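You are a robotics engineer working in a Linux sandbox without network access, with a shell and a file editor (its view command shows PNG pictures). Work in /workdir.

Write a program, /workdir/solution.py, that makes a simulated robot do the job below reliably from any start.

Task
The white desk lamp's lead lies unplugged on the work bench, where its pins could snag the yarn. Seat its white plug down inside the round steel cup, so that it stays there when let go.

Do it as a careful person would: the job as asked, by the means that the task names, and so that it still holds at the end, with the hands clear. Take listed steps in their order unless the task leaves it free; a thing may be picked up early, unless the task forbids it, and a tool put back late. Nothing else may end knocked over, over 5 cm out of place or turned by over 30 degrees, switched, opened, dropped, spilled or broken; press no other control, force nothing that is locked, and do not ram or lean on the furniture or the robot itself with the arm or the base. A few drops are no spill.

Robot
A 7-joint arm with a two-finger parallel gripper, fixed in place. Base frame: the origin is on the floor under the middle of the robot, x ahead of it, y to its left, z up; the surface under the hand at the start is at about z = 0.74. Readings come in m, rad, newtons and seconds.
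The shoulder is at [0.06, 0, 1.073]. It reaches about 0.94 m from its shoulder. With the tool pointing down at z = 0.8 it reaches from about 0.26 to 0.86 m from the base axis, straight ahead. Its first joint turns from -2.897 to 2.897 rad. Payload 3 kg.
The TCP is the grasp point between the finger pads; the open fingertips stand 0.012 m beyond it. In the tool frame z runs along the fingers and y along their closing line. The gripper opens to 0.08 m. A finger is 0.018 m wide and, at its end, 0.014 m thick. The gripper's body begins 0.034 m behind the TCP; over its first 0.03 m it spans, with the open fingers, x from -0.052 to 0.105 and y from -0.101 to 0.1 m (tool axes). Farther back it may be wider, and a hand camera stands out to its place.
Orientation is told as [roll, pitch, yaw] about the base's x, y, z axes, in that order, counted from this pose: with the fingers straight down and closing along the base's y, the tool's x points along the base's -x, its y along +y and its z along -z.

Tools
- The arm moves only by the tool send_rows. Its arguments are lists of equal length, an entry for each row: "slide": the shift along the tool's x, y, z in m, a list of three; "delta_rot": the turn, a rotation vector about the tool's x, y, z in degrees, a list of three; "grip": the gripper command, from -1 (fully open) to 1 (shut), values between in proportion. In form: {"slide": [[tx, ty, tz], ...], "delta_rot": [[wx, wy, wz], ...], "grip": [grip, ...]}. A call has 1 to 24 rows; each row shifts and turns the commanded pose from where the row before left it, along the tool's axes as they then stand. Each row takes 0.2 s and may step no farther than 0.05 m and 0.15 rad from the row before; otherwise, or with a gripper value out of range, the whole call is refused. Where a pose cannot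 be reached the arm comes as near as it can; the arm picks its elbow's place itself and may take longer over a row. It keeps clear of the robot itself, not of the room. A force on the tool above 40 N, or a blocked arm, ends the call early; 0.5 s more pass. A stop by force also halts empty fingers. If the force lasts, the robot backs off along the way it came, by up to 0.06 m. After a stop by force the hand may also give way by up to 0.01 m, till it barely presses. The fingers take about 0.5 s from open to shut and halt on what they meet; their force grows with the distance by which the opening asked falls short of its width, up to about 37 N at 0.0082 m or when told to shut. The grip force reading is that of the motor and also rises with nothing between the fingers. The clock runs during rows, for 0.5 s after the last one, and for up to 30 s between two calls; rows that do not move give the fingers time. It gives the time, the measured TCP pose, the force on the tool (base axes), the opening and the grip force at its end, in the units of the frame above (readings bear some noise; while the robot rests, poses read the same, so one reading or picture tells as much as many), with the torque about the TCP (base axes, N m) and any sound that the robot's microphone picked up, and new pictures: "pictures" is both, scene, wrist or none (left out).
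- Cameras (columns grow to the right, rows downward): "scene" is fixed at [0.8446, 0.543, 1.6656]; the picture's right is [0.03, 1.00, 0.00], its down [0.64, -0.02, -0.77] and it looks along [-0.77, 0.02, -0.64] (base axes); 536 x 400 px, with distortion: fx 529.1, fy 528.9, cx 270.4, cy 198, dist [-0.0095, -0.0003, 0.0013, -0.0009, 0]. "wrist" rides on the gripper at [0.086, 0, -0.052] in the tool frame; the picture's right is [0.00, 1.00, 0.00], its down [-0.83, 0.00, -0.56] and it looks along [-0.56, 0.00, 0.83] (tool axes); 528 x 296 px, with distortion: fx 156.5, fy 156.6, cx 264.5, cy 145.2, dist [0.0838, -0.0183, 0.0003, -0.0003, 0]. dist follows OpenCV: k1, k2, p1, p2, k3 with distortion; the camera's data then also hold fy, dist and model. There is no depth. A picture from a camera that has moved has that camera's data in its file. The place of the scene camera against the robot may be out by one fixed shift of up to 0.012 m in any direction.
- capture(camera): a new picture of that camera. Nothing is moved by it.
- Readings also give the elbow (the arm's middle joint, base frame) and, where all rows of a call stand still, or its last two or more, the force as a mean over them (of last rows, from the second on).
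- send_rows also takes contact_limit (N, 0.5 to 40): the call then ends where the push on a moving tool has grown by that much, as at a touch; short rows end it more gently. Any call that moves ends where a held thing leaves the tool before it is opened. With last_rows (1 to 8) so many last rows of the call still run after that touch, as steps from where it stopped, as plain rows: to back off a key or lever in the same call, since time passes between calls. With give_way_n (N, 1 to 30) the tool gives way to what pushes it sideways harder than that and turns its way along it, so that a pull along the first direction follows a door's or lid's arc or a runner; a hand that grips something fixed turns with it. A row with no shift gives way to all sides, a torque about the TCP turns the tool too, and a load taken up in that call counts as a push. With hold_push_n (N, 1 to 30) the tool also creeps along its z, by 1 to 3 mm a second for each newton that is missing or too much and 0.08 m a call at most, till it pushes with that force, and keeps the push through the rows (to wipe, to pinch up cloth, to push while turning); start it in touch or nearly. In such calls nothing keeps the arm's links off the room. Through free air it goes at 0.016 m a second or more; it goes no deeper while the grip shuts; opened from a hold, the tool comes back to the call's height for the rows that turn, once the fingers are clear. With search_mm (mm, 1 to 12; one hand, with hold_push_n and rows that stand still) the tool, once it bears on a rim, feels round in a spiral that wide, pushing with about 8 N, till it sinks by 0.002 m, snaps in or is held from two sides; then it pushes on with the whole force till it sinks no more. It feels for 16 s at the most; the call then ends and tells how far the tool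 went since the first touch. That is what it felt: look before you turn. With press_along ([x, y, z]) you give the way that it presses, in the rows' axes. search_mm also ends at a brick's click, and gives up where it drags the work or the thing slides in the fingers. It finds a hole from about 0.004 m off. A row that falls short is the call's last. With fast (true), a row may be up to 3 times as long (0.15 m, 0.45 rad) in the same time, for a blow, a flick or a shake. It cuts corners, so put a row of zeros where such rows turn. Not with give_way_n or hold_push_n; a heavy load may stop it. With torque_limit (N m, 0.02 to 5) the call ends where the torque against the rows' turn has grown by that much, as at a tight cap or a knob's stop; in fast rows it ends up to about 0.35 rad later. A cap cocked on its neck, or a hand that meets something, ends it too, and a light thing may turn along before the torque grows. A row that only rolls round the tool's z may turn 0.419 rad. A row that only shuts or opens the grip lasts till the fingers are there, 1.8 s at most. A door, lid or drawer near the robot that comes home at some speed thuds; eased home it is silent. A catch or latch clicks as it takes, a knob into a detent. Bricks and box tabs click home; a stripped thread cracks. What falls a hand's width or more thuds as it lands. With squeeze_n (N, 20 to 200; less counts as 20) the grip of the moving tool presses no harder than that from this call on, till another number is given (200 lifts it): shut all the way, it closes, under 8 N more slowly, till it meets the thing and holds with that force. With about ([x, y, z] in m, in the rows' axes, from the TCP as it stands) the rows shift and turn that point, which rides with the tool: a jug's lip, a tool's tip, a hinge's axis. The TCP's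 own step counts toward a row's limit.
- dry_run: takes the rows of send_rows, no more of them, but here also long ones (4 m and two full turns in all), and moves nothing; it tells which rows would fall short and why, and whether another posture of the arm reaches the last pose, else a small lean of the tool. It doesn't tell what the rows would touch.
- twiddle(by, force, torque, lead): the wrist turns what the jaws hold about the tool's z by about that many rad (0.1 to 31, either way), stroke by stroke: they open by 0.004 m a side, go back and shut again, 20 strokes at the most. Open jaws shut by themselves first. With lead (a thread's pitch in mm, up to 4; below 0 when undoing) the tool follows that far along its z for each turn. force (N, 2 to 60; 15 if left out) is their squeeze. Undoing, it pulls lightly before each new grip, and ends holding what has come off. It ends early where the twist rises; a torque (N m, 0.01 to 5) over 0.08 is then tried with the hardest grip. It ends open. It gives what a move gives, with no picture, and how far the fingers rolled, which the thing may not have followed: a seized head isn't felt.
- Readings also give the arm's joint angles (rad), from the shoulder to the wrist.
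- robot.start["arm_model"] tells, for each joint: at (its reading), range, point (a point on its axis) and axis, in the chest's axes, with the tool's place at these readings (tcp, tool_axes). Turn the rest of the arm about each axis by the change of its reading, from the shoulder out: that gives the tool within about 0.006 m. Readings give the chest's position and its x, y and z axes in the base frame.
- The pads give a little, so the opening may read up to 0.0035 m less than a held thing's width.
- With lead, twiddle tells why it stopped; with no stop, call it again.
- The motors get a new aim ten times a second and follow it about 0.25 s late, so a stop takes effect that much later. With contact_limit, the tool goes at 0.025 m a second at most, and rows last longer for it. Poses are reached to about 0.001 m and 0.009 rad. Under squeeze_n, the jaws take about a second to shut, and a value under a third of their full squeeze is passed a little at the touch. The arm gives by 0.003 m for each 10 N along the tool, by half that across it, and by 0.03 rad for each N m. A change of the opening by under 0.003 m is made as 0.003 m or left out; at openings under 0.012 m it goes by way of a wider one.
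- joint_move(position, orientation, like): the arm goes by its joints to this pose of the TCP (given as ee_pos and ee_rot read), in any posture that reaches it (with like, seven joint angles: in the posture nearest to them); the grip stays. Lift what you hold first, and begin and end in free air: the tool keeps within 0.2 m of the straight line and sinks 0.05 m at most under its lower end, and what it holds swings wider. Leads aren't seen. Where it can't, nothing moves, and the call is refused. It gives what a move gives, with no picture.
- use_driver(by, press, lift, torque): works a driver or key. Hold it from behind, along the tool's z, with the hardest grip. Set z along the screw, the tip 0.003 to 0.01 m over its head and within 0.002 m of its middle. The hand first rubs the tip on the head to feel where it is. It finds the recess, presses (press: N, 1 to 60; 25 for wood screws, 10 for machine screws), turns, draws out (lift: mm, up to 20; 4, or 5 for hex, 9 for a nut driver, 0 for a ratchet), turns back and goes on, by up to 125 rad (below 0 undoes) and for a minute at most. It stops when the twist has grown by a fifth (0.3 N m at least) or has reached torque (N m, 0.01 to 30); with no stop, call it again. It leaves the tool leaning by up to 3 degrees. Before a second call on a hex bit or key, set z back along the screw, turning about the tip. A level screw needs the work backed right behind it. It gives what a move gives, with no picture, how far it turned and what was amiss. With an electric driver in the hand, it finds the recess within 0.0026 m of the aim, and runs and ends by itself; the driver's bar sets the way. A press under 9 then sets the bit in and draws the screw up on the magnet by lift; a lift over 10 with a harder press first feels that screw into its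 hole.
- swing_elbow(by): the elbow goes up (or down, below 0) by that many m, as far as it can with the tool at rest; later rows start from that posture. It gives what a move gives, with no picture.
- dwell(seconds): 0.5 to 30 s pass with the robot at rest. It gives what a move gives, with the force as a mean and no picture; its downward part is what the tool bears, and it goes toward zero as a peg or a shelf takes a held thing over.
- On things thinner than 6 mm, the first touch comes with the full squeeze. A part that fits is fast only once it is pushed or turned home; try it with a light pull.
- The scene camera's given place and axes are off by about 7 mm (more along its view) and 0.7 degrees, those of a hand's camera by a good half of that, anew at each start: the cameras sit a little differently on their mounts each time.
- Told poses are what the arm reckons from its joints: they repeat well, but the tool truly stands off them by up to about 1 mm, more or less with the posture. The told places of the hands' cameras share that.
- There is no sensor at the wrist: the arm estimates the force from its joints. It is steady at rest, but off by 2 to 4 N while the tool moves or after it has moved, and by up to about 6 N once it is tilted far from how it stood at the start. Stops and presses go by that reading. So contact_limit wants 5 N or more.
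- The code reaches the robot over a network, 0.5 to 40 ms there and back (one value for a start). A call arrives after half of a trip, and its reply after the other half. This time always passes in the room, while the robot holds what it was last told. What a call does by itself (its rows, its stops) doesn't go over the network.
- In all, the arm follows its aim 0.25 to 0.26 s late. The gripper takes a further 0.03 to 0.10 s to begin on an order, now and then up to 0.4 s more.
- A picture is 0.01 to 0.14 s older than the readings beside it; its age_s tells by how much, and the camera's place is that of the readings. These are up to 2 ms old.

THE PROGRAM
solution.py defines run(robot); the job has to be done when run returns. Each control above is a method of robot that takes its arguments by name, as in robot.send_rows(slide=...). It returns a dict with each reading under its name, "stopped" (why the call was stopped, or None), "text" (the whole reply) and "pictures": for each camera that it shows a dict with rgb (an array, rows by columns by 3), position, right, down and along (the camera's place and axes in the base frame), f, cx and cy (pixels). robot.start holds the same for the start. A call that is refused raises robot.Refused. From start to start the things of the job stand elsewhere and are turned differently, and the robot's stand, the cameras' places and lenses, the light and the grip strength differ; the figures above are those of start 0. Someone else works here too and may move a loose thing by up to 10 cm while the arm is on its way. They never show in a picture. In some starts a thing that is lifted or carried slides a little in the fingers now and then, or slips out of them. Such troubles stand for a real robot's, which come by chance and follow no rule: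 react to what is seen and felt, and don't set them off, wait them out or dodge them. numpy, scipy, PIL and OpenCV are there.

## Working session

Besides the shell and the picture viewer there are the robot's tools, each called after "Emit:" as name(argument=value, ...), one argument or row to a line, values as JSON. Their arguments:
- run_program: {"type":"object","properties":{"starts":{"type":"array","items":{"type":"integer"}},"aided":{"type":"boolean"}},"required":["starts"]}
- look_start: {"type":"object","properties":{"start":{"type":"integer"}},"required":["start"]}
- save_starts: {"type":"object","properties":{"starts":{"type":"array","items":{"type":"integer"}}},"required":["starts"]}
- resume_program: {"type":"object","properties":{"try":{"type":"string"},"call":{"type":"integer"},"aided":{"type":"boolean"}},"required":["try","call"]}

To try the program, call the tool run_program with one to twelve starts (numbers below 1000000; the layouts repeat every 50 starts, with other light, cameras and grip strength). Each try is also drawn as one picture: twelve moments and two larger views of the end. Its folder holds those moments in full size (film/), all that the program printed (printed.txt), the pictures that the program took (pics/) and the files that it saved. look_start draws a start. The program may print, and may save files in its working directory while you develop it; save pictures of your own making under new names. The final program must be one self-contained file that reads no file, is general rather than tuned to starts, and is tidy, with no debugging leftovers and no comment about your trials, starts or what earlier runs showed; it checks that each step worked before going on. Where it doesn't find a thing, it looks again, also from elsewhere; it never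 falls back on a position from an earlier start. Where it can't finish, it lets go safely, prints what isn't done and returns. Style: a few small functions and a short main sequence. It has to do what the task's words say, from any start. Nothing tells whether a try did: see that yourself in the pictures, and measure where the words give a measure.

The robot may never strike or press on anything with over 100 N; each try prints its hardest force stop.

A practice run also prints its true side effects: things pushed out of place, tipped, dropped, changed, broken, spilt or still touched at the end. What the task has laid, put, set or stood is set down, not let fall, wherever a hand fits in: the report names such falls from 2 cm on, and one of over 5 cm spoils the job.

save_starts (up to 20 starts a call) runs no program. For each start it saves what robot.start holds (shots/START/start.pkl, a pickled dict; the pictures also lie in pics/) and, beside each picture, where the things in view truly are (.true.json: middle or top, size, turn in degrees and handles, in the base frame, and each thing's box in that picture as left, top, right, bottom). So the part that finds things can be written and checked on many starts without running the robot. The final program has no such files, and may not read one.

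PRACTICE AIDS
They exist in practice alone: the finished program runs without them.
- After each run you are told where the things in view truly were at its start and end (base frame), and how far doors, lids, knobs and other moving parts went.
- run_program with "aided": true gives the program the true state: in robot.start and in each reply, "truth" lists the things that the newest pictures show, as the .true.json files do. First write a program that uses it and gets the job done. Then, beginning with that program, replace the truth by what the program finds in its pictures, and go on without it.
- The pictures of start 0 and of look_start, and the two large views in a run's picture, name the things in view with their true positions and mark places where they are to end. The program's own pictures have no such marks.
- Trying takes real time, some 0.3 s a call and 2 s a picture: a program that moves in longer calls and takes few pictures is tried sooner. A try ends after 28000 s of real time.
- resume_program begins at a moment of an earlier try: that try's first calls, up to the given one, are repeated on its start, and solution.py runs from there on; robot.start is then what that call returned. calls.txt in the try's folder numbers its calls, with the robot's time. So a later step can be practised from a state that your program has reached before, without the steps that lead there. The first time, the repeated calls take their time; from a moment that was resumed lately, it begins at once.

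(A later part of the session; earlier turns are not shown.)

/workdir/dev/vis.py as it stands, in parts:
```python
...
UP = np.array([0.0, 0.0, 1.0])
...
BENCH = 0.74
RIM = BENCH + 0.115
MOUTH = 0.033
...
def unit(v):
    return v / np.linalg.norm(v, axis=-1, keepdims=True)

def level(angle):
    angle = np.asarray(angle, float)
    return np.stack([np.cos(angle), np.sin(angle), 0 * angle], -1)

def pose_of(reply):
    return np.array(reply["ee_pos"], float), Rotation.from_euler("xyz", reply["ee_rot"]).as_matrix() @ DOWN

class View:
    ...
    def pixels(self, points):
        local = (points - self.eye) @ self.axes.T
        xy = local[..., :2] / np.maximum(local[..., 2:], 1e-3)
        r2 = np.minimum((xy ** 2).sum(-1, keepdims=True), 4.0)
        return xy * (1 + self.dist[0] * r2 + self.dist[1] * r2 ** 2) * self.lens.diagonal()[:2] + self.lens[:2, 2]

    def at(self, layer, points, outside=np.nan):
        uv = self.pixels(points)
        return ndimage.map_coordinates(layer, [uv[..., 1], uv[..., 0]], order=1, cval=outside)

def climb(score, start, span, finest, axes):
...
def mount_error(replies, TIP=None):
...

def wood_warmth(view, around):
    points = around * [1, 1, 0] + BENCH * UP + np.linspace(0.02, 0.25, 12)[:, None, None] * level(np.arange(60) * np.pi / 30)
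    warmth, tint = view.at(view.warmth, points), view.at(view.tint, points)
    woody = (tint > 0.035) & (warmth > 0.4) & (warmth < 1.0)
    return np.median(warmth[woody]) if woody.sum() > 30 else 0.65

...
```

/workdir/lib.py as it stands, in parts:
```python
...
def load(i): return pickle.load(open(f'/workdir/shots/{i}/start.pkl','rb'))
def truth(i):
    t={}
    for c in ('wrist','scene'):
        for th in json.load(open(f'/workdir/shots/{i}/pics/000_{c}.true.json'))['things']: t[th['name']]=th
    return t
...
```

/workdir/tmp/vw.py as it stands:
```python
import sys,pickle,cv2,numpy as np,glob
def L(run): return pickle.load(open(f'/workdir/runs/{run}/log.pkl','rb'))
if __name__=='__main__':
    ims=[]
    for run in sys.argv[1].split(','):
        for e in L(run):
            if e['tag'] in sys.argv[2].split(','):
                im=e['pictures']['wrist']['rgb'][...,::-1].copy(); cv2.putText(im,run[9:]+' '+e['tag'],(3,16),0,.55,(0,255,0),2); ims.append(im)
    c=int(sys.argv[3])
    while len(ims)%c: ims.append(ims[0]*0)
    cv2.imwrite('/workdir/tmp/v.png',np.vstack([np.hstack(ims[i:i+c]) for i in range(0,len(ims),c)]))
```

```bash
cd /workdir && python3 - <<'E'
s=open('dev/vis.py').read()
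s=s[:s.index('def wood_warmth')]
s+='''
def plan_grid(centre, reach, pitch, height):
    """Points of a level square grid."""
    ticks = np.arange(-reach, reach, pitch)
    return np.stack(np.broadcast_arrays(centre[0] + ticks, centre[1] + ticks[:, None], height), -1)

def circles(centre, radii, height, count=36):
    """Points on level circles round a centre."""
    ring = np.multiply.outer(radii, level(np.arange(count) * 2 * np.pi / count))
    return ring.reshape(-1, 3) + [centre[0], centre[1], height]

def colours(view, around, reach=0.25):
    """Layers that tell how far each pixel is bare wood and how far it is white."""
    points = plan_grid(around, reach, 0.01, BENCH)
    warmth, tint, light = (view.at(layer, points) for layer in (view.warmth, view.tint, view.light))
    woody = (tint > 0.035) & (warmth > 0.4) & (warmth < 1.0) & (light > 4.2)
    warmth, light = (np.median(warmth[woody]), np.median(light[woody])) if woody.sum() > 20 else (0.65, 4.7)
    wood = (abs(view.warmth - warmth) < 0.16) & (view.tint > 0.025) & (view.light > light - 1.0)
    white = np.clip((warmth - view.warmth) / 0.48, 0, 1) * (view.warmth > warmth - 0.85) * np.clip((view.light - light + 0.6) / 0.3, 0, 1)
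    return np.float32(wood), np.float32(white)

def rim_contrast(view, centres, gap, count):
    ring = level(np.arange(count) * 2 * np.pi / count)
    inner, outer = (view.at(view.light, centres[:, None] + (MOUTH + d) * ring) for d in (-gap, gap))
    return np.nan_to_num(np.tanh(outer - inner) * (inner < np.log(90))).mean(-1)

def find_cup(view, near, reach, dbg=None):
    grid = plan_grid(near, reach, 0.005, RIM).reshape(-1, 3)
    score = rim_contrast(view, grid, 0.007, 24)
    wood, _ = colours(view, near, max(reach,0.25))
    best, best_score = None, 0.0
    for _ in range(5):
        rough, rough_score = grid[np.argmax(score)], score.max()
        score[np.linalg.norm(grid - rough, axis=1) < 0.04] = -1
        centre, sharpness = climb(lambda c: rim_contrast(view, c, 0.002, 60), rough, 0.008, 0.0003, np.eye(3)[:2])
        on_bench = view.at(wood, circles(centre, [0.05, 0.08, 0.11], BENCH), 0).mean()
        if dbg is not None: dbg.append((centre,rough_score,sharpness,on_bench))
        if on_bench > 0.25 and rough_score > 0.5 and sharpness > max(best_score, 0.2):
            best, best_score = centre, sharpness
    return best

def disc(radius):
    return cv2.getStructuringElement(cv2.MORPH_ELLIPSE, (2 * int(round(radius)) + 1,) * 2)

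def plug_candidates(view, near, reach, dbg=None):
    wood, white = colours(view, near, max(reach,0.25))
    pitch = 0.002
    grid = plan_grid(near, reach, pitch, BENCH + 0.026)
    blobs, count = ndimage.label(cv2.morphologyEx(np.uint8(view.at(white, grid, 0) > 0.6), cv2.MORPH_OPEN, disc(0.011 / pitch)))
    found = []
    for label in range(1, count + 1):
        points = grid[blobs == label]
        area = len(points) * pitch ** 2
        if not 0.0007 < area < 0.005: continue
        centre = points.mean(0)
        bare = view.at(wood, circles(centre, [0.045, 0.06], BENCH+0.01), 0).mean()
        path, fit = trace_lead(view, white, centre)
        found.append((centre, area, bare, fit, path))
    return found

def trace_lead(view, white, plug, length=0.14, step=0.006):
    """Beam search for the thin white line that leaves the plug; gives its points and how clear it is."""
    heading = np.arange(90) * np.pi / 45
    paths = (plug + 0.022 * level(heading))[:, None]
    score = np.zeros(len(heading))
    for along in np.arange(0.022, length, step) + step:
        turns = np.radians([-2, 0, 2] if along < 0.036 else np.linspace(-20, 20, 9))
        parent, turn = np.repeat(np.arange(len(paths)), len(turns)), np.tile(turns, len(paths))
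        heading = heading[parent] + turn
        point = paths[parent, -1] + step * level(heading)
        point[:, 2] = BENCH + np.interp(along, [0, 0.035, 0.085], [0.026, 0.017, 0.0035])
        side = level(heading + np.pi / 2)
        left, inner_left, inner_right, right = (view.at(white, point + d * side, 0) for d in (-0.008, -0.0015, 0.0015, 0.008))
        score = score[parent] + (inner_left + inner_right - left - right) / 2 - 0.8 * turn ** 2
        order = np.argsort(-score)
        cells = np.round(np.column_stack([point[order, :2] / 0.0012, heading[order] / 0.1]))
        keep = order[np.sort(np.unique(cells, axis=0, return_index=True)[1])[:300]]
        paths, heading, score = np.concatenate([paths[parent], point[:, None]], 1)[keep], heading[keep], score[keep]
    return paths[0], score[0] / (paths.shape[1] - 1)
'''
open('dev/vis.py','w').write(s)
E
cat > tmp/sc1.py <<'E'
import sys,os,glob; sys.path[:0]=['/workdir','/workdir/tmp','/workdir/dev']
from lib import *
from vis import *
from multiprocessing import Pool
ids=sorted(int(x) for x in os.listdir('shots'))
def f(i):
    s=load(i); t=truth(i); v=View(s['pictures']['scene'])
    P=np.array(t['desk lamp plug']['centre']); C=np.array((t['steel cup'].get('centre') or t['steel cup']['top']) if 'steel cup' in t else [np.nan]*3)
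    near=np.array([0.15,0.55,0])
    d=[]; c=find_cup(v,near,0.65,d)
    out='%3d cup %s'%(i,None if c is None else np.round((c-C)[:2]*1000))+' '+' '.join(str(np.round(x[1:],2)) for x in sorted(d,key=lambda x:-x[2]*(x[3]>.2))[:2])
    for c,a,b,fit,path in plug_candidates(v,near,0.65):
        e=np.linalg.norm((c-P)[:2])
        if e<0.05 or b>0.3: out+=' | %s a%.1f b%.2f f%.2f'%('OK%d'%(e*1000) if e<0.05 else 'xx',a*1000,b,fit)
    return out
with Pool(os.cpu_count()) as p: print('\n'.join(p.map(f,ids)))
E
nproc; time python3 tmp/sc1.py
```

```text
2
  0 cup [-4.  4.] [0.92 0.72 0.46] [0.51 0.25 0.01] | OK11 a1.7 b0.86 f0.42
  1 cup [  6. -10.] [0.94 0.76 0.88] [0.43 0.15 0.81] | xx a3.6 b0.62 f0.26 | xx a3.2 b0.36 f0.63 | OK12 a1.4 b0.94 f0.59
  2 cup [ -4. -15.] [0.9  0.74 0.47] [0.57 0.3  0.36] | xx a1.1 b0.83 f0.17 | xx a4.9 b0.31 f0.46 | OK21 a1.7 b0.78 f0.54
  3 cup [ 21. -33.] [0.92 0.59 1.  ] [0.46 0.26 0.24] | OK38 a1.7 b0.87 f0.49
  4 cup [ 3. -8.] [0.81 0.73 0.84] [0.4  0.2  0.05] | OK10 a1.9 b0.84 f0.76 | xx a3.5 b0.52 f0.37
  5 cup [-13.  -2.] [0.82 0.66 0.82] [0.38 0.27 0.45] | OK9 a2.3 b0.80 f0.61 | xx a4.4 b0.48 f0.53
  6 cup [ -5. -14.] [0.96 0.72 0.87] [0.5  0.23 0.92] | OK15 a1.3 b0.97 f0.57 | xx a2.2 b0.53 f0.26 | xx a2.7 b0.61 f0.23 | xx a0.9 b0.63 f0.26
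  7 cup [-10.   7.] [0.95 0.9  0.94] [0.46 0.24 0.73] | OK17 a1.8 b0.94 f0.65 | xx a3.9 b0.40 f0.40
  8 cup [ 8. 13.] [0.91 0.68 0.51] [0.49 0.25 0.  ] | OK8 a1.4 b0.88 f0.53
  9 cup [ -0. -12.] [0.95 0.84 0.85] [0.54 0.27 0.89] | OK9 a1.6 b0.94 f0.65 | xx a2.7 b0.59 f0.25
 10 cup [-11. -15.] [0.94 0.75 0.93] [0.44 0.17 0.74] | xx a4.2 b0.49 f0.15 | OK24 a1.9 b0.90 f0.51
 11 cup [-4. 12.] [0.94 0.73 0.87] [0.36 0.19 0.52] | OK13 a2.4 b0.71 f0.72
 12 cup [  8. -16.] [0.93 0.7  0.65] [0.44 0.18 0.73] | xx a2.1 b0.51 f0.62 | xx a2.5 b0.30 f0.51 | OK26 a1.6 b0.89 f0.61
 13 cup [2. 0.] [0.93 0.9  0.85] [0.38 0.2  0.6 ] | OK6 a1.7 b0.85 f0.78
 14 cup [nan nan] [0.9  0.74 0.88] [0.58 0.3  0.  ] | OK3 a2.0 b0.88 f0.72
 15 cup [-3.  8.] [0.92 0.72 0.84] [0.49 0.26 0.5 ] | OK11 a1.4 b0.88 f0.65 | xx a2.0 b0.35 f0.52
 16 cup [ 8. -5.] [0.95 0.82 0.88] [0.39 0.2  0.85] | OK4 a1.3 b0.95 f0.64 | xx a1.9 b0.51 f0.58 | xx a2.4 b0.39 f0.57 | xx a3.5 b0.49 f0.40 | xx a2.2 b0.51 f0.32 | xx a1.2 b0.43 f0.16 | xx a2.1 b0.41 f0.36
 17 cup [3. 0.] [0.95 0.79 0.7 ] [0.55 0.3  0.77] | OK6 a1.5 b0.94 f0.59 | xx a1.7 b0.38 f0.60 | xx a2.3 b0.58 f0.26
 18 cup [-0.  0.] [0.94 0.86 0.91] [0.49 0.26 0.54] | xx a4.8 b0.31 f0.50 | OK8 a1.6 b0.95 f0.59
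 19 cup [ 7. -1.] [0.95 0.87 0.86] [0.58 0.27 0.72] | OK5 a1.5 b0.92 f0.61 | xx a3.8 b0.39 f0.24 | xx a2.6 b0.56 f0.26 | xx a1.8 b0.65 f0.31
 20 cup [-10.   8.] [0.94 0.76 0.78] [0.46 0.19 0.67] | OK28 a1.4 b0.91 f0.52 | xx a1.0 b0.59 f0.30 | xx a1.8 b0.43 f0.43
 21 cup [ 8. -5.] [0.96 0.77 0.85] [0.47 0.26 0.1 ] | OK5 a1.3 b0.90 f0.59 | xx a2.0 b0.55 f0.21
 22 cup [15. -3.] [0.94 0.66 0.69] [0.45 0.16 0.77] | OK11 a1.4 b0.94 f0.61
 23 cup [-0.  1.] [0.97 0.83 0.83] [0.53 0.29 0.68] | OK4 a1.6 b0.96 f0.64 | xx a0.8 b0.49 f0.54 | xx a2.9 b0.54 f0.25 | xx a1.0 b0.66 f0.28
 24 cup [-1.  1.] [0.92 0.75 0.63] [0.47 0.22 0.77] | OK5 a1.8 b0.91 f0.67
 25 cup [  5. -16.] [0.93 0.49 0.81] [0.55 0.23 0.56] | OK8 a1.5 b0.92 f0.50 | xx a3.0 b0.54 f0.29 | xx a2.7 b0.66 f0.19
 26 cup [-22.   7.] [0.89 0.7  0.75] [0.68 0.3  0.85] | xx a1.5 b0.39 f0.47 | OK31 a1.8 b0.89 f0.51
 27 cup [nan nan] [0.79 0.68 0.72] [0.44 0.18 0.  ] | OK10 a1.8 b0.88 f0.68
 28 cup [ 19. -12.] [0.89 0.78 0.78] [0.39 0.2  0.11] | OK28 a2.1 b0.83 f0.70
 29 cup [-19.  -2.] [0.93 0.9  0.91] [0.41 0.18 0.  ] | OK26 a1.5 b0.96 f0.59
 50 cup [2. 3.] [0.84 0.85 0.52] [0.49 0.23 0.34] | OK8 a1.3 b0.71 f0.53
 51 cup [ 6. 11.] [0.94 0.66 0.89] [0.58 0.3  0.  ] | xx a3.5 b0.52 f0.22 | xx a3.6 b0.36 f0.46 | OK10 a1.2 b0.92 f0.53 | xx a2.2 b0.32 f0.26
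 52 cup [-4.  6.] [0.9  0.79 0.51] [0.44 0.19 0.66] | OK12 a1.7 b0.78 f0.43
 53 cup [nan nan] [0.85 0.76 0.86] [0.35 0.2  0.49] | OK19 a1.8 b0.88 f0.78 | xx a1.2 b0.31 f0.33
 54 cup [ 7. -9.] [0.89 0.8  0.91] [0.33 0.17 0.44] | OK19 a2.0 b0.86 f0.78
 55 cup [nan nan] [0.92 0.84 0.71] [0.5  0.32 0.  ] | OK4 a1.4 b0.95 f0.63 | xx a2.3 b0.53 f0.39
 56 cup [nan nan] [0.91 0.63 0.86] [0.42 0.17 0.15] | OK15 a2.5 b0.75 f0.53 | xx a4.8 b0.51 f0.25
 57 cup [-10.  13.] [0.95 0.79 0.99] [0.55 0.24 0.  ] | OK22 a1.4 b0.94 f0.46
 58 cup [11. -1.] [0.9  0.85 0.69] [0.47 0.24 0.28] | OK15 a2.1 b0.85 f0.79
 59 cup [-8. 10.] [0.94 0.73 0.88] [0.42 0.21 0.81] | OK10 a2.5 b0.70 f0.59
 60 cup [-24. -15.] [0.94 0.77 0.88] [0.32 0.17 0.22] | OK33 a2.0 b0.84 f0.63
 61 cup [ -2. -11.] [0.96 0.79 0.9 ] [0.39 0.19 0.86] | OK11 a1.6 b0.94 f0.58 | xx a4.7 b0.33 f0.47 | xx a2.7 b0.51 f0.26 | xx a4.2 b0.39 f0.33
 62 cup [  7. -16.] [0.94 0.69 0.85] [0.5  0.28 0.29] | OK14 a2.1 b0.85 f0.60
 63 cup [-15.   8.] [0.96 0.76 1.  ] [0.41 0.16 0.51] | OK24 a1.7 b0.90 f0.58 | xx a1.6 b0.42 f0.40
 64 cup [nan nan] [0.95 0.77 0.86] [0.4  0.15 0.65] | xx a3.1 b0.48 f0.23 | OK2 a1.7 b0.92 f0.61
 65 cup [11. -2.] [0.93 0.69 0.89] [0.47 0.17 0.77] | xx a3.8 b0.38 f0.49 | OK5 a1.4 b0.94 f0.59 | xx a1.6 b0.52 f0.39
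 66 cup [-14.  -7.] [0.95 0.75 0.93] [0.53 0.26 0.28] | OK19 a1.5 b0.90 f0.51 | xx a3.0 b0.43 f0.31
 67 cup [ 18. -20.] [0.95 0.71 0.75] [0.57 0.3  0.58] | OK17 a1.6 b0.93 f0.58 | xx a2.4 b0.57 f0.28 | xx a4.3 b0.40 f0.41 | xx a2.2 b0.57 f0.23
 68 cup [-13.   4.] [0.94 0.84 0.89] [0.41 0.21 0.38] | OK18 a1.7 b0.91 f0.66
 69 cup [-3.  9.] [0.95 0.73 0.94] [0.59 0.34 0.65] | OK18 a1.7 b0.93 f0.58
 70 cup [ 26. -15.] [0.92 0.63 0.74] [0.5  0.21 0.61] | OK27 a1.9 b0.83 f0.60
 71 cup [ 2. -3.] [0.96 0.88 0.87] [0.5  0.31 0.96] | OK3 a1.5 b0.97 f0.64 | xx a2.1 b0.49 f0.59 | xx a2.4 b0.31 f0.53 | xx a2.4 b0.51 f0.28 | xx a4.8 b0.38 f0.52
 72 cup [-14.   6.] [0.9  0.85 0.64] [0.53 0.31 0.7 ] | xx a3.5 b0.50 f0.31 | OK21 a1.7 b0.93 f0.68
 73 cup [  7. -32.] [0.9  0.45 0.86] [0.53 0.24 0.68] | OK21 a1.8 b0.89 f0.53 | xx a3.0 b0.34 f0.42 | xx a4.5 b0.63 f0.18
 74 cup [nan nan] [0.78 0.65 0.59] [0.42 0.23 0.48] | OK17 a1.9 b0.86 f0.69
 75 cup [-6. -8.] [0.95 0.79 0.84] [0.61 0.29 0.7 ] | OK8 a1.9 b0.91 f0.66 | xx a2.4 b0.33 f0.48 | xx a3.3 b0.46 f0.30 | xx a2.7 b0.48 f0.27
 76 cup [ 9. -8.] [0.94 0.83 0.67] [0.53 0.26 0.44] | OK12 a1.7 b0.92 f0.58
 77 cup [-8. -7.] [0.89 0.74 0.74] [0.43 0.28 0.  ] | OK12 a1.9 b0.87 f0.75 | xx a1.1 b0.55 f0.38
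 78 cup [16. 11.] [0.93 0.62 0.83] [0.48 0.21 0.7 ] | xx a4.9 b0.32 f0.52 | OK10 a1.7 b0.92 f0.64
 79 cup [nan nan] [0.91 0.66 0.85] [0.47 0.24 0.28] | xx a4.2 b0.59 f0.23 | OK19 a1.4 b0.89 f0.61
100 cup [ -8. -15.] [0.92 0.9  0.42] [0.52 0.31 0.31] | xx a1.4 b0.33 f0.12 | xx a1.1 b0.42 f0.60 | OK24 a1.3 b0.86 f0.32 | xx a1.1 b0.34 f0.58
101 cup [1. 2.] [0.92 0.86 0.9 ] [0.44 0.19 0.67] | xx a2.1 b0.45 f0.26 | xx a2.0 b0.31 f0.56 | xx a1.0 b0.61 f0.49 | OK8 a1.6 b0.93 f0.70 | xx a1.7 b0.41 f0.53 | xx a3.4 b0.32 f0.37
102 cup [-5.  4.] [0.92 0.76 0.49] [0.44 0.16 0.75] | OK14 a1.4 b0.95 f0.58 | xx a1.3 b0.34 f0.30
104 cup [ -5. -16.] [0.92 0.66 0.85] [0.46 0.19 0.  ] | OK22 a2.0 b0.85 f0.73 | xx a1.0 b0.54 f0.41
105 cup [13. -4.] [0.92 0.8  0.75] [0.44 0.17 0.7 ] | OK5 a1.7 b0.91 f0.54 | xx a3.1 b0.50 f0.43 | xx a1.8 b0.42 f0.20
108 cup [-0.  6.] [0.86 0.88 0.47] [0.47 0.25 0.61] | xx a4.9 b0.50 f0.25 | OK7 a1.7 b0.91 f0.66
111 cup [ 4. 16.] [0.94 0.81 0.82] [0.42 0.24 0.23] | OK11 a2.3 b0.73 f0.80
113 cup [ -3. -20.] [0.92 0.82 0.87] [0.51 0.3  0.94] | OK24 a1.7 b0.89 f0.68
114 cup [ 1. -1.] [0.93 0.84 0.85] [0.46 0.21 0.72] | xx a2.2 b0.58 f0.24 | OK5 a1.8 b0.93 f0.68
127 cup [-1. -8.] [0.88 0.83 0.69] [0.6  0.31 0.52] | xx a1.7 b0.50 f0.27 | OK11 a1.6 b0.89 f0.68 | xx a1.0 b0.30 f0.69
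real	0m26.225s
user	0m45.545s
sys	0m3.398s
```

```bash
cd /workdir && cat > tmp/pl1.py <<'E'
import sys,os,glob; sys.path[:0]=['/workdir','/workdir/tmp','/workdir/dev']
from lib import *
from vis import *
from vw import L
ims=[]
for run in sorted(glob.glob('runs/016_*')):
    log=L(run[5:]); E,v=mount_error(log[:3]); print(run)
    T=log[0]['truth']['desk lamp plug']; P=np.array(T['centre']); B=Rotation.from_rotvec([0,0,np.radians(T['yaw']-2)]).as_matrix()
    for e in log[1:]:
        if e['tag'] not in('survey','plug look','park after','hover','near'): continue
        p,R=pose_of(e); v=View(e['pictures']['wrist'],R@E)
        c=plug_candidates(v,P,0.25); c.sort(key=lambda x:-x[2]**2*x[3])
        im=cv2.resize(e['pictures']['wrist']['rgb'][...,::-1],None,fx=3,fy=3,interpolation=cv2.INTER_CUBIC)
        if c:
            ce,a,b,fit,path=c[0]; k=12; t=path[k+2]-path[k-2]
            print('  %-10s'%e['tag'],np.round((B.T@(ce-P))[:2]*1000,1),'a%.1f b%.2f f%.2f'%(a*1000,b,fit),np.round((B.T@(path[k]-P))[:2]*1000,1),round(np.degrees(np.arctan2((B.T@t)[1],(B.T@t)[0]))),[round(x[2]**2*x[3],2) for x in c])
            for j,u in enumerate(v.pixels(np.vstack([ce,path]))): cv2.circle(im,tuple(int(x*3+1) for x in u),2,(0,0,255) if j==k+1 else (0,255,0),-1)
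        else: print('  %-10s none'%e['tag'])
        u=v.pixels(P[None])[0]*3; x=int(np.clip(u[0]-200,0,1184)); y=int(np.clip(u[1]-150,0,588)); ims.append(im[y:y+300,x:x+400])
while len(ims)%5: ims.append(ims[0]*0)
cv2.imwrite('tmp/v.png',np.vstack([np.hstack(ims[i:i+5]) for i in range(0,len(ims),5)]))
E
python3 tmp/pl1.py
```

```text
runs/016_start0
  survey     [-3.6 -0.4] a1.4 b0.61 f0.33 [49.8 71.3] 1 [np.float64(0.12), np.float64(0.0)]
  plug look  [-2.8  3.6] a1.7 b0.63 f0.23 [  8.4 -89.2] -86 [np.float64(0.09), np.float64(0.04), np.float64(0.0), np.float64(0.0)]
  park after [-0.5 -1.7] a2.7 b0.69 f0.47 [ 42.1 -46.5] 50 [np.float64(0.22), np.float64(0.1), np.float64(0.04), np.float64(0.0), np.float64(0.0), np.float64(0.0), np.float64(0.0)]
  hover      [-0.1 -2.7] a2.0 b0.78 f0.80 [ 37.7 -49.7] 49 [np.float64(0.49), np.float64(0.0)]
  near       [ 4.1 13.1] a3.4 b0.66 f0.81 [ 32.2 -56.7] 31 [np.float64(0.36), np.float64(0.0), np.float64(0.0), np.float64(0.0)]
runs/016_start1
  survey     [0.7 1.3] a1.5 b0.78 f0.24 [ 39.7 -46.7] 47 [np.float64(0.15)]
  plug look  [-1.1  4.7] a1.5 b0.80 f0.51 [ 36.3 -48.7] 42 [np.float64(0.33), np.float64(0.01), np.float64(0.0)]
  park after [-0.3  2.3] a2.6 b0.69 f0.46 [ 40.4 -43.1] 49 [np.float64(0.22), np.float64(0.0), np.float64(0.0)]
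  hover      [-0.8 -0.3] a2.1 b0.78 f0.79 [ 36.4 -47.6] 49 [np.float64(0.48), np.float64(0.15), np.float64(0.0)]
  near       [ 3.7 14.1] a3.4 b0.65 f0.82 [ 32.9 -51.9] 37 [np.float64(0.35), np.float64(0.01), np.float64(0.0)]
runs/016_start15
  survey     [ 0.3 -0.9] a1.9 b0.77 f0.41 [ 39.9 -44.9] 50 [np.float64(0.24)]
  plug look  [-0.1  1.1] a1.9 b0.79 f0.63 [ 38.1 -45.1] 48 [np.float64(0.4), np.float64(0.21), np.float64(0.01), np.float64(0.0), np.float64(0.0)]
  park after [0.8 4.2] a2.4 b0.74 f0.57 [ 39.4 -45.8] 46 [np.float64(0.31), np.float64(0.0), np.float64(0.0), np.float64(0.0)]
  hover      [-1.2  2.3] a2.0 b0.80 f0.80 [ 36.7 -45.7] 47 [np.float64(0.52), np.float64(0.0)]
  near       [ 4.1 18.8] a3.6 b0.67 f0.77 [ 33.  -49.7] 31 [np.float64(0.35), np.float64(0.0), np.float64(0.0), np.float64(0.0)]
runs/016_start2
  survey     [-4.5 -1.5] a2.2 b0.59 f0.23 [33.9 82.1] 33 [np.float64(0.08), np.float64(0.01)]
  plug look  [-2.   2.1] a2.3 b0.60 f0.29 [  7.6 -90.1] -90 [np.float64(0.1), np.float64(0.04), np.float64(0.0), np.float64(0.0)]
  park after [-1.1  1.2] a2.7 b0.68 f0.45 [ 42.8 -42. ] 51 [np.float64(0.21), np.float64(0.0), np.float64(0.0), np.float64(0.0)]
  hover      [-0.9  4.4] a2.2 b0.79 f0.80 [ 36.2 -44.4] 49 [np.float64(0.49), np.float64(0.0), np.float64(0.0)]
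  near       [ 5.  17.6] a3.7 b0.64 f0.83 [ 31.8 -52.7] 33 [np.float64(0.34), np.float64(0.04), np.float64(0.02)]
runs/016_start5
  survey     none
  plug look  [-178.7  -24.5] a4.7 b0.27 f0.51 [-204.2   64.9] 95 [np.float64(0.04), np.float64(0.0), np.float64(0.0)]
  park after [-0.9  4.9] a2.6 b0.73 f0.50 [ 40.2 -41.7] 47 [np.float64(0.27), np.float64(0.04), np.float64(0.0), np.float64(0.0), np.float64(0.0)]
  hover      [-0.7  3.8] a2.1 b0.79 f0.81 [ 36.6 -44.4] 49 [np.float64(0.51), np.float64(0.0)]
  near       [ 5.7 24. ] a3.8 b0.66 f0.84 [ 32.4 -48.8] 26 [np.float64(0.37), np.float64(0.02), np.float64(0.02), np.float64(0.01)]
runs/016_start6
  survey     [ 3.7 -0.7] a2.5 b0.72 f0.36 [ 44.6 -43.9] 51 [np.float64(0.18), np.float64(0.03), np.float64(0.0)]
  plug look  [1.9 1. ] a2.5 b0.74 f0.50 [ 41.5 -44.4] 48 [np.float64(0.27), np.float64(0.06), np.float64(0.04), np.float64(0.0)]
  hover      [1.7 1.8] a2.2 b0.75 f0.74 [ 38.2 -46.6] 48 [np.float64(0.41)]
  near       [ 5.8 17.6] a3.7 b0.64 f0.79 [ 34.5 -50. ] 33 [np.float64(0.32), np.float64(0.02)]
```

View /workdir/tmp/v.png

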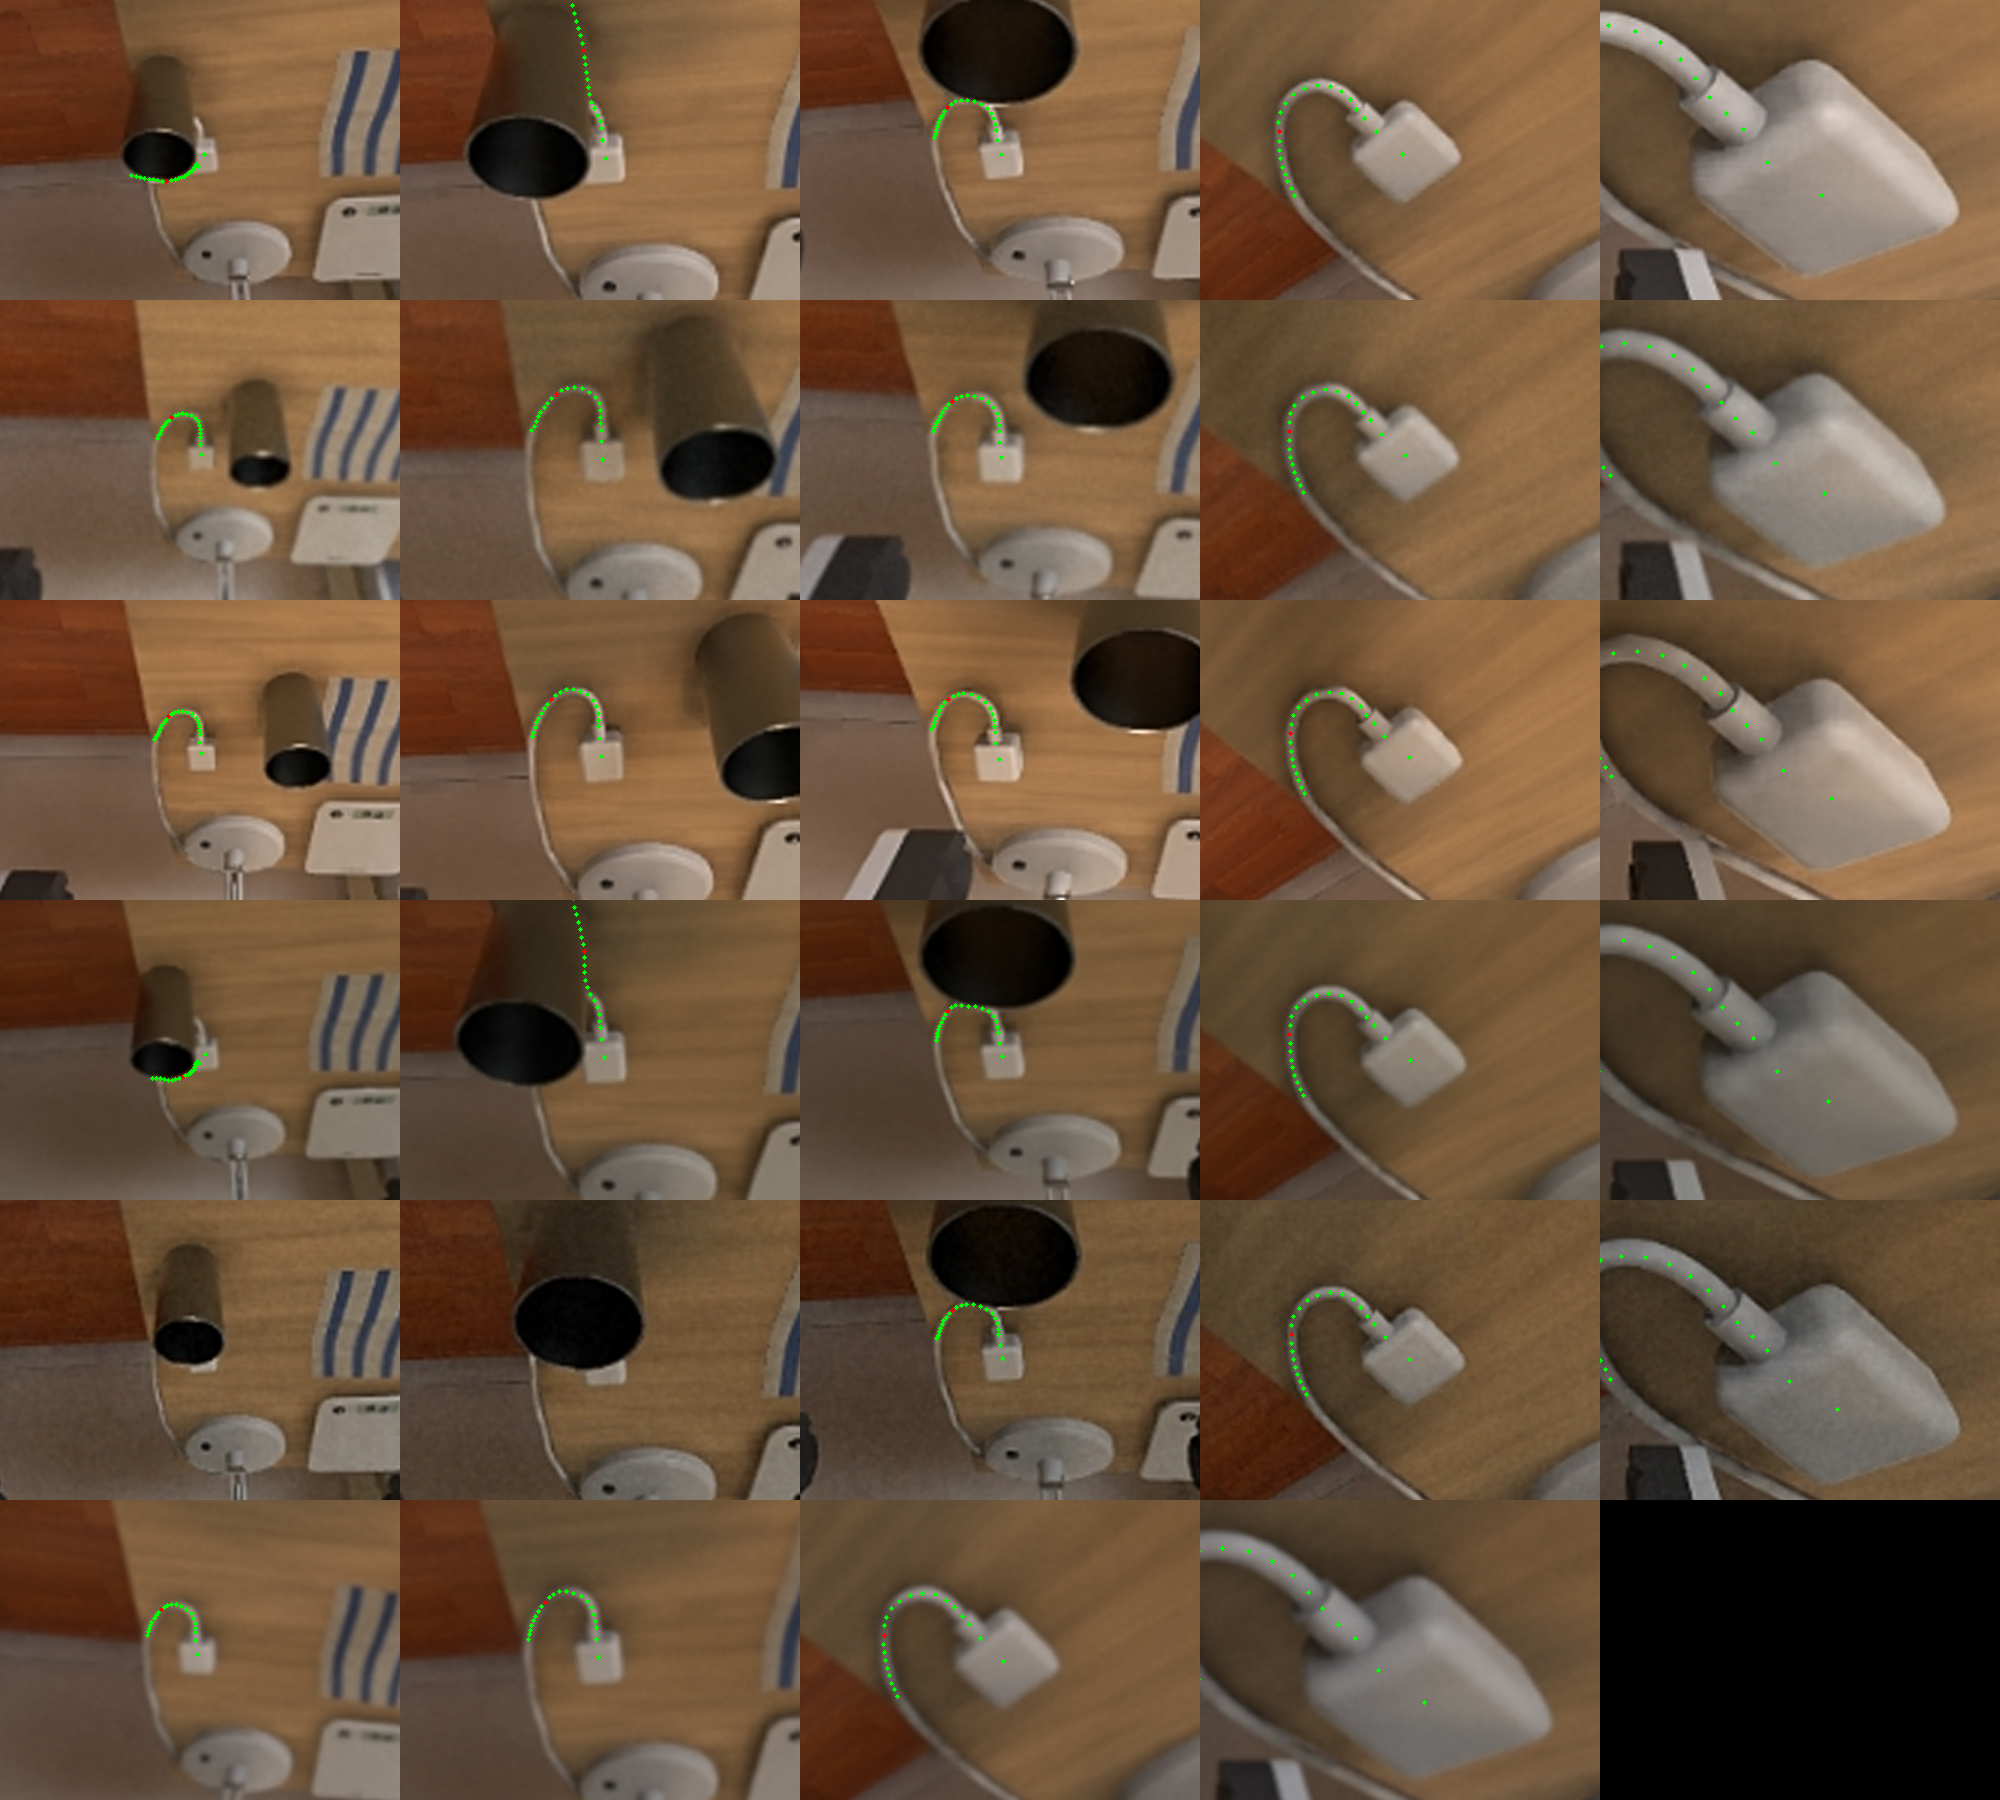

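```bash
cd /workdir && cat >> dev/vis.py <<'E'

def hanging_plug(view, tcp, axes, dbg=None):
    """Line of sight to the middle of the plug that hangs under the fingers, and its outline's area."""
    expected = tcp + 0.017 * unit(axes[:, 0] * [1, 1, 0]) - 0.07 * UP
    sight = unit(expected - view.eye)
    ticks = np.arange(-0.06, 0.06, 0.001)
    grid = expected + ticks[:, None] * axes[:, 1] + ticks[:, None, None] * np.cross(sight, axes[:, 1])
    _, white = colours(view, tcp)
    w = view.at(white, grid, 0)
    blobs, count = ndimage.label(cv2.morphologyEx(np.uint8(w > 0.6), cv2.MORPH_OPEN, disc(8)))
    if dbg is not None: dbg+= [w,blobs,view.pixels(grid)]
    if not count: return None
    points = min((grid[blobs == k] for k in range(1, count + 1)), key=lambda p: np.linalg.norm(p.mean(0) - expected))
    middle = points.mean(0)
    return view.eye + (middle - view.eye) * (expected[2] - view.eye[2]) / (middle[2] - view.eye[2]), len(points)
E
cat > tmp/hg1.py <<'E'
import sys,os,glob; sys.path[:0]=['/workdir','/workdir/tmp','/workdir/dev']
from lib import *
from vis import *
from vw import L
ims=[]
for run in sorted(glob.glob('runs/016_*')):
    log=L(run[5:]); E,v=mount_error(log[:3]); print(run)
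    for e in log[1:]:
        if e['tag'] not in('lifted','hang','z0.970','z0.955','z0.940','z0.925','z0.910'): continue
        p,R=pose_of(e); v=View(e['pictures']['wrist'],R@E); d=[]
        r=hanging_plug(v,p,R,d); T=e['truth']['desk lamp plug']; P=np.array(T['centre']); F=np.array([unit(R[:,0]*[1,1,0]),R[:,1],UP])
        if r: print('  %-8s'%e['tag'],'seen',np.round(F@(r[0]-p)*1000,1),'true',np.round(F@(P-p)*1000,1),'diff',np.round(F@(P-r[0])*1000,1),r[1],T['tilt'],T['foot_top_z'])
        uv=d[2].astype(np.float32); im=cv2.remap(e['pictures']['wrist']['rgb'][...,::-1],uv[...,0],uv[...,1],cv2.INTER_CUBIC)
        im=cv2.resize(im,None,fx=2.3,fy=2.3,interpolation=cv2.INTER_CUBIC); m=cv2.resize(np.uint8(d[1]>0),im.shape[1::-1],interpolation=cv2.INTER_NEAREST)
        cv2.drawContours(im,cv2.findContours(m,cv2.RETR_LIST,cv2.CHAIN_APPROX_NONE)[0],-1,(0,255,0)); ims.append(im)
cv2.imwrite('tmp/v.png',np.vstack([np.hstack(ims[i:i+7]) for i in range(0,len(ims),7)]))
E
python3 tmp/hg1.py
```

```text
runs/016_start0
  lifted   seen [ 18.2  17.3 -70. ] true [ 17.6   8.1 -71.8] diff [-0.6 -9.2 -1.8] 1168 80 [0.894, 0.95]
  hang     seen [ 21.2   8.7 -70. ] true [ 17.7  -0.8 -72.8] diff [-3.5 -9.6 -2.8] 1053 87 [0.892, 0.943]
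  z0.970   seen [ 19.4  13.4 -70. ] true [ 17.4   3.6 -72.4] diff [-2.  -9.8 -2.4] 1114 83 [0.871, 0.925]
  z0.955   seen [ 20.3  16.4 -70. ] true [ 18.    6.9 -72.2] diff [-2.3 -9.6 -2.2] 1033 81 [0.855, 0.911]
  z0.940   seen [ 19.9  16.4 -70. ] true [ 17.2   6.7 -72.5] diff [-2.7 -9.7 -2.5] 1030 81 [0.839, 0.895]
  z0.925   seen [ 23.5   7.6 -70. ] true [ 19.7   1.5 -72.4] diff [-3.9 -6.1 -2.4] 970 85 [0.826, 0.879]
  z0.910   seen [ 14.2  17.9 -70. ] true [ 18.9   4.4 -72.6] diff [  4.7 -13.6  -2.6] 639 83 [0.81, 0.864]
runs/016_start1
  lifted   seen [ 18.2  15.4 -70. ] true [ 15.8   7.2 -71. ] diff [-2.3 -8.2 -1. ] 1226 80 [0.895, 0.951]
  hang     seen [ 19.7   5.7 -70. ] true [ 15.3  -2.3 -71.7] diff [-4.3 -8.  -1.7] 1199 87 [0.894, 0.944]
  z0.970   seen [ 19.1  11.1 -70. ] true [ 15.7   2.9 -72.1] diff [-3.4 -8.2 -2.1] 1193 83 [0.872, 0.926]
  z0.955   seen [ 18.9  12.3 -70. ] true [ 15.3   3.1 -71.8] diff [-3.7 -9.1 -1.8] 1206 83 [0.855, 0.91]
  z0.940   seen [ 18.   13.3 -70. ] true [ 15.4   5.1 -71.5] diff [-2.6 -8.2 -1.5] 1221 82 [0.841, 0.897]
  z0.925   seen [  8.8  28.4 -70. ] true [ 12.3  18.2 -67.6] diff [  3.4 -10.2   2.4] 1205 71 [0.825, 0.888]
  z0.910   seen [ 12.8  11.1 -70. ] true [ 15.3   0.1 -72. ] diff [  2.4 -11.1  -2. ] 820 85 [0.812, 0.864]
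runs/016_start15
  lifted   seen [ 17.3  17.5 -70. ] true [ 16.2   8.1 -70.8] diff [-1.1 -9.4 -0.8] 1205 79 [0.895, 0.951]
  hang     seen [ 18.6   7.  -70. ] true [ 16.1  -2.1 -71.3] diff [-2.5 -9.2 -1.3] 1170 87 [0.893, 0.944]
  z0.970   seen [ 18.2  11.1 -70. ] true [ 15.6   3.  -71.2] diff [-2.6 -8.2 -1.2] 1187 84 [0.872, 0.925]
  z0.955   seen [ 18.3  13.  -70. ] true [ 15.7   4.  -71.4] diff [-2.6 -9.  -1.4] 1166 83 [0.857, 0.911]
  z0.940   seen [ 16.6  14.4 -70. ] true [ 15.8   5.5 -71. ] diff [-0.8 -8.9 -1. ] 1194 82 [0.841, 0.896]
  z0.925   seen [  5.6  26.7 -70. ] true [ 10.3  16.2 -67.7] diff [  4.7 -10.5   2.3] 1125 73 [0.827, 0.889]
  z0.910   seen [ 12.8  13.6 -70. ] true [ 16.3   2.9 -71.4] diff [  3.5 -10.7  -1.4] 801 84 [0.811, 0.865]
runs/016_start2
  lifted   seen [ 17.1  17.3 -70. ] true [ 16.3   7.9 -70.6] diff [-0.7 -9.4 -0.6] 1222 79 [0.894, 0.951]
  hang     seen [ 18.8   7.4 -70. ] true [ 15.3  -1.8 -71.2] diff [-3.5 -9.2 -1.2] 1150 87 [0.893, 0.944]
  z0.970   seen [ 17.8  12.8 -70. ] true [ 15.8   2.9 -71.8] diff [-2.  -9.9 -1.8] 1166 83 [0.871, 0.925]
  z0.955   seen [ 18.5  13.9 -70. ] true [ 15.6   4.5 -71.3] diff [-3.  -9.4 -1.3] 1149 82 [0.857, 0.912]
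  z0.940   seen [ 17.3  14.9 -70. ] true [ 16.1   6.3 -71.9] diff [-1.1 -8.6 -1.9] 1135 81 [0.841, 0.896]
  z0.925   seen [ 16.8  13.2 -70. ] true [ 16.5   3.9 -71.8] diff [-0.2 -9.3 -1.8] 1006 83 [0.826, 0.88]
  z0.910   seen [  8.4  16.9 -70. ] true [ 16.3   3.7 -71.7] diff [  7.9 -13.2  -1.7] 640 83 [0.811, 0.865]
runs/016_start5
  lifted   seen [ 16.7  17.1 -70. ] true [ 14.7   7.5 -70.8] diff [-2.1 -9.5 -0.8] 1186 80 [0.895, 0.951]
  hang     seen [ 19.2   7.7 -70. ] true [ 15.7  -2.2 -72. ] diff [-3.5 -9.9 -2. ] 1092 87 [0.893, 0.944]
  z0.970   seen [ 19.6  10.7 -70. ] true [ 15.7   2.  -71.7] diff [-3.8 -8.7 -1.7] 1086 84 [0.872, 0.926]
  z0.955   seen [ 18.3  13.5 -70. ] true [ 15.7   3.7 -71.5] diff [-2.6 -9.8 -1.5] 1101 83 [0.857, 0.911]
  z0.940   seen [ 17.4  14.4 -70. ] true [ 15.7   4.6 -71.5] diff [-1.7 -9.8 -1.5] 1053 82 [0.84, 0.896]
  z0.925   seen [  6.5  28.7 -70. ] true [ 12.  17. -68.] diff [  5.5 -11.7   2. ] 1122 71 [0.826, 0.889]
  z0.910   seen [  7.1  16.9 -70. ] true [ 13.4   3.  -71.2] diff [  6.3 -13.9  -1.2] 599 84 [0.812, 0.866]
runs/016_start6
  lifted   seen [ 16.9  16.7 -70. ] true [ 15.7   8.6 -70.9] diff [-1.2 -8.1 -0.9] 1210 79 [0.895, 0.952]
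  hang     seen [ 13.2   9.3 -70. ] true [ 16.3  -0.7 -71.9] diff [ 3.1 -9.9 -1.9] 1630 86 [0.892, 0.944]
  z0.970   seen [  9.5  13.9 -70. ] true [ 15.6   4.6 -72. ] diff [ 6.2 -9.3 -2. ] 1677 82 [0.872, 0.927]
  z0.955   seen [  7.2  15.1 -70. ] true [ 15.2   6.5 -71.7] diff [ 8.  -8.6 -1.7] 1712 81 [0.855, 0.911]
  z0.940   seen [  4.4  15.8 -70. ] true [ 15.4   6.2 -71.6] diff [11.  -9.6 -1.6] 1752 81 [0.84, 0.896]
  z0.925   seen [-11.4  27.5 -70. ] true [ 12.2  18.2 -68.2] diff [23.7 -9.3  1.8] 1951 71 [0.825, 0.889]
  z0.910   seen [ 10.6  12.8 -70. ] true [ 15.9   3.  -72. ] diff [ 5.3 -9.8 -2. ] 911 83 [0.811, 0.865]
```

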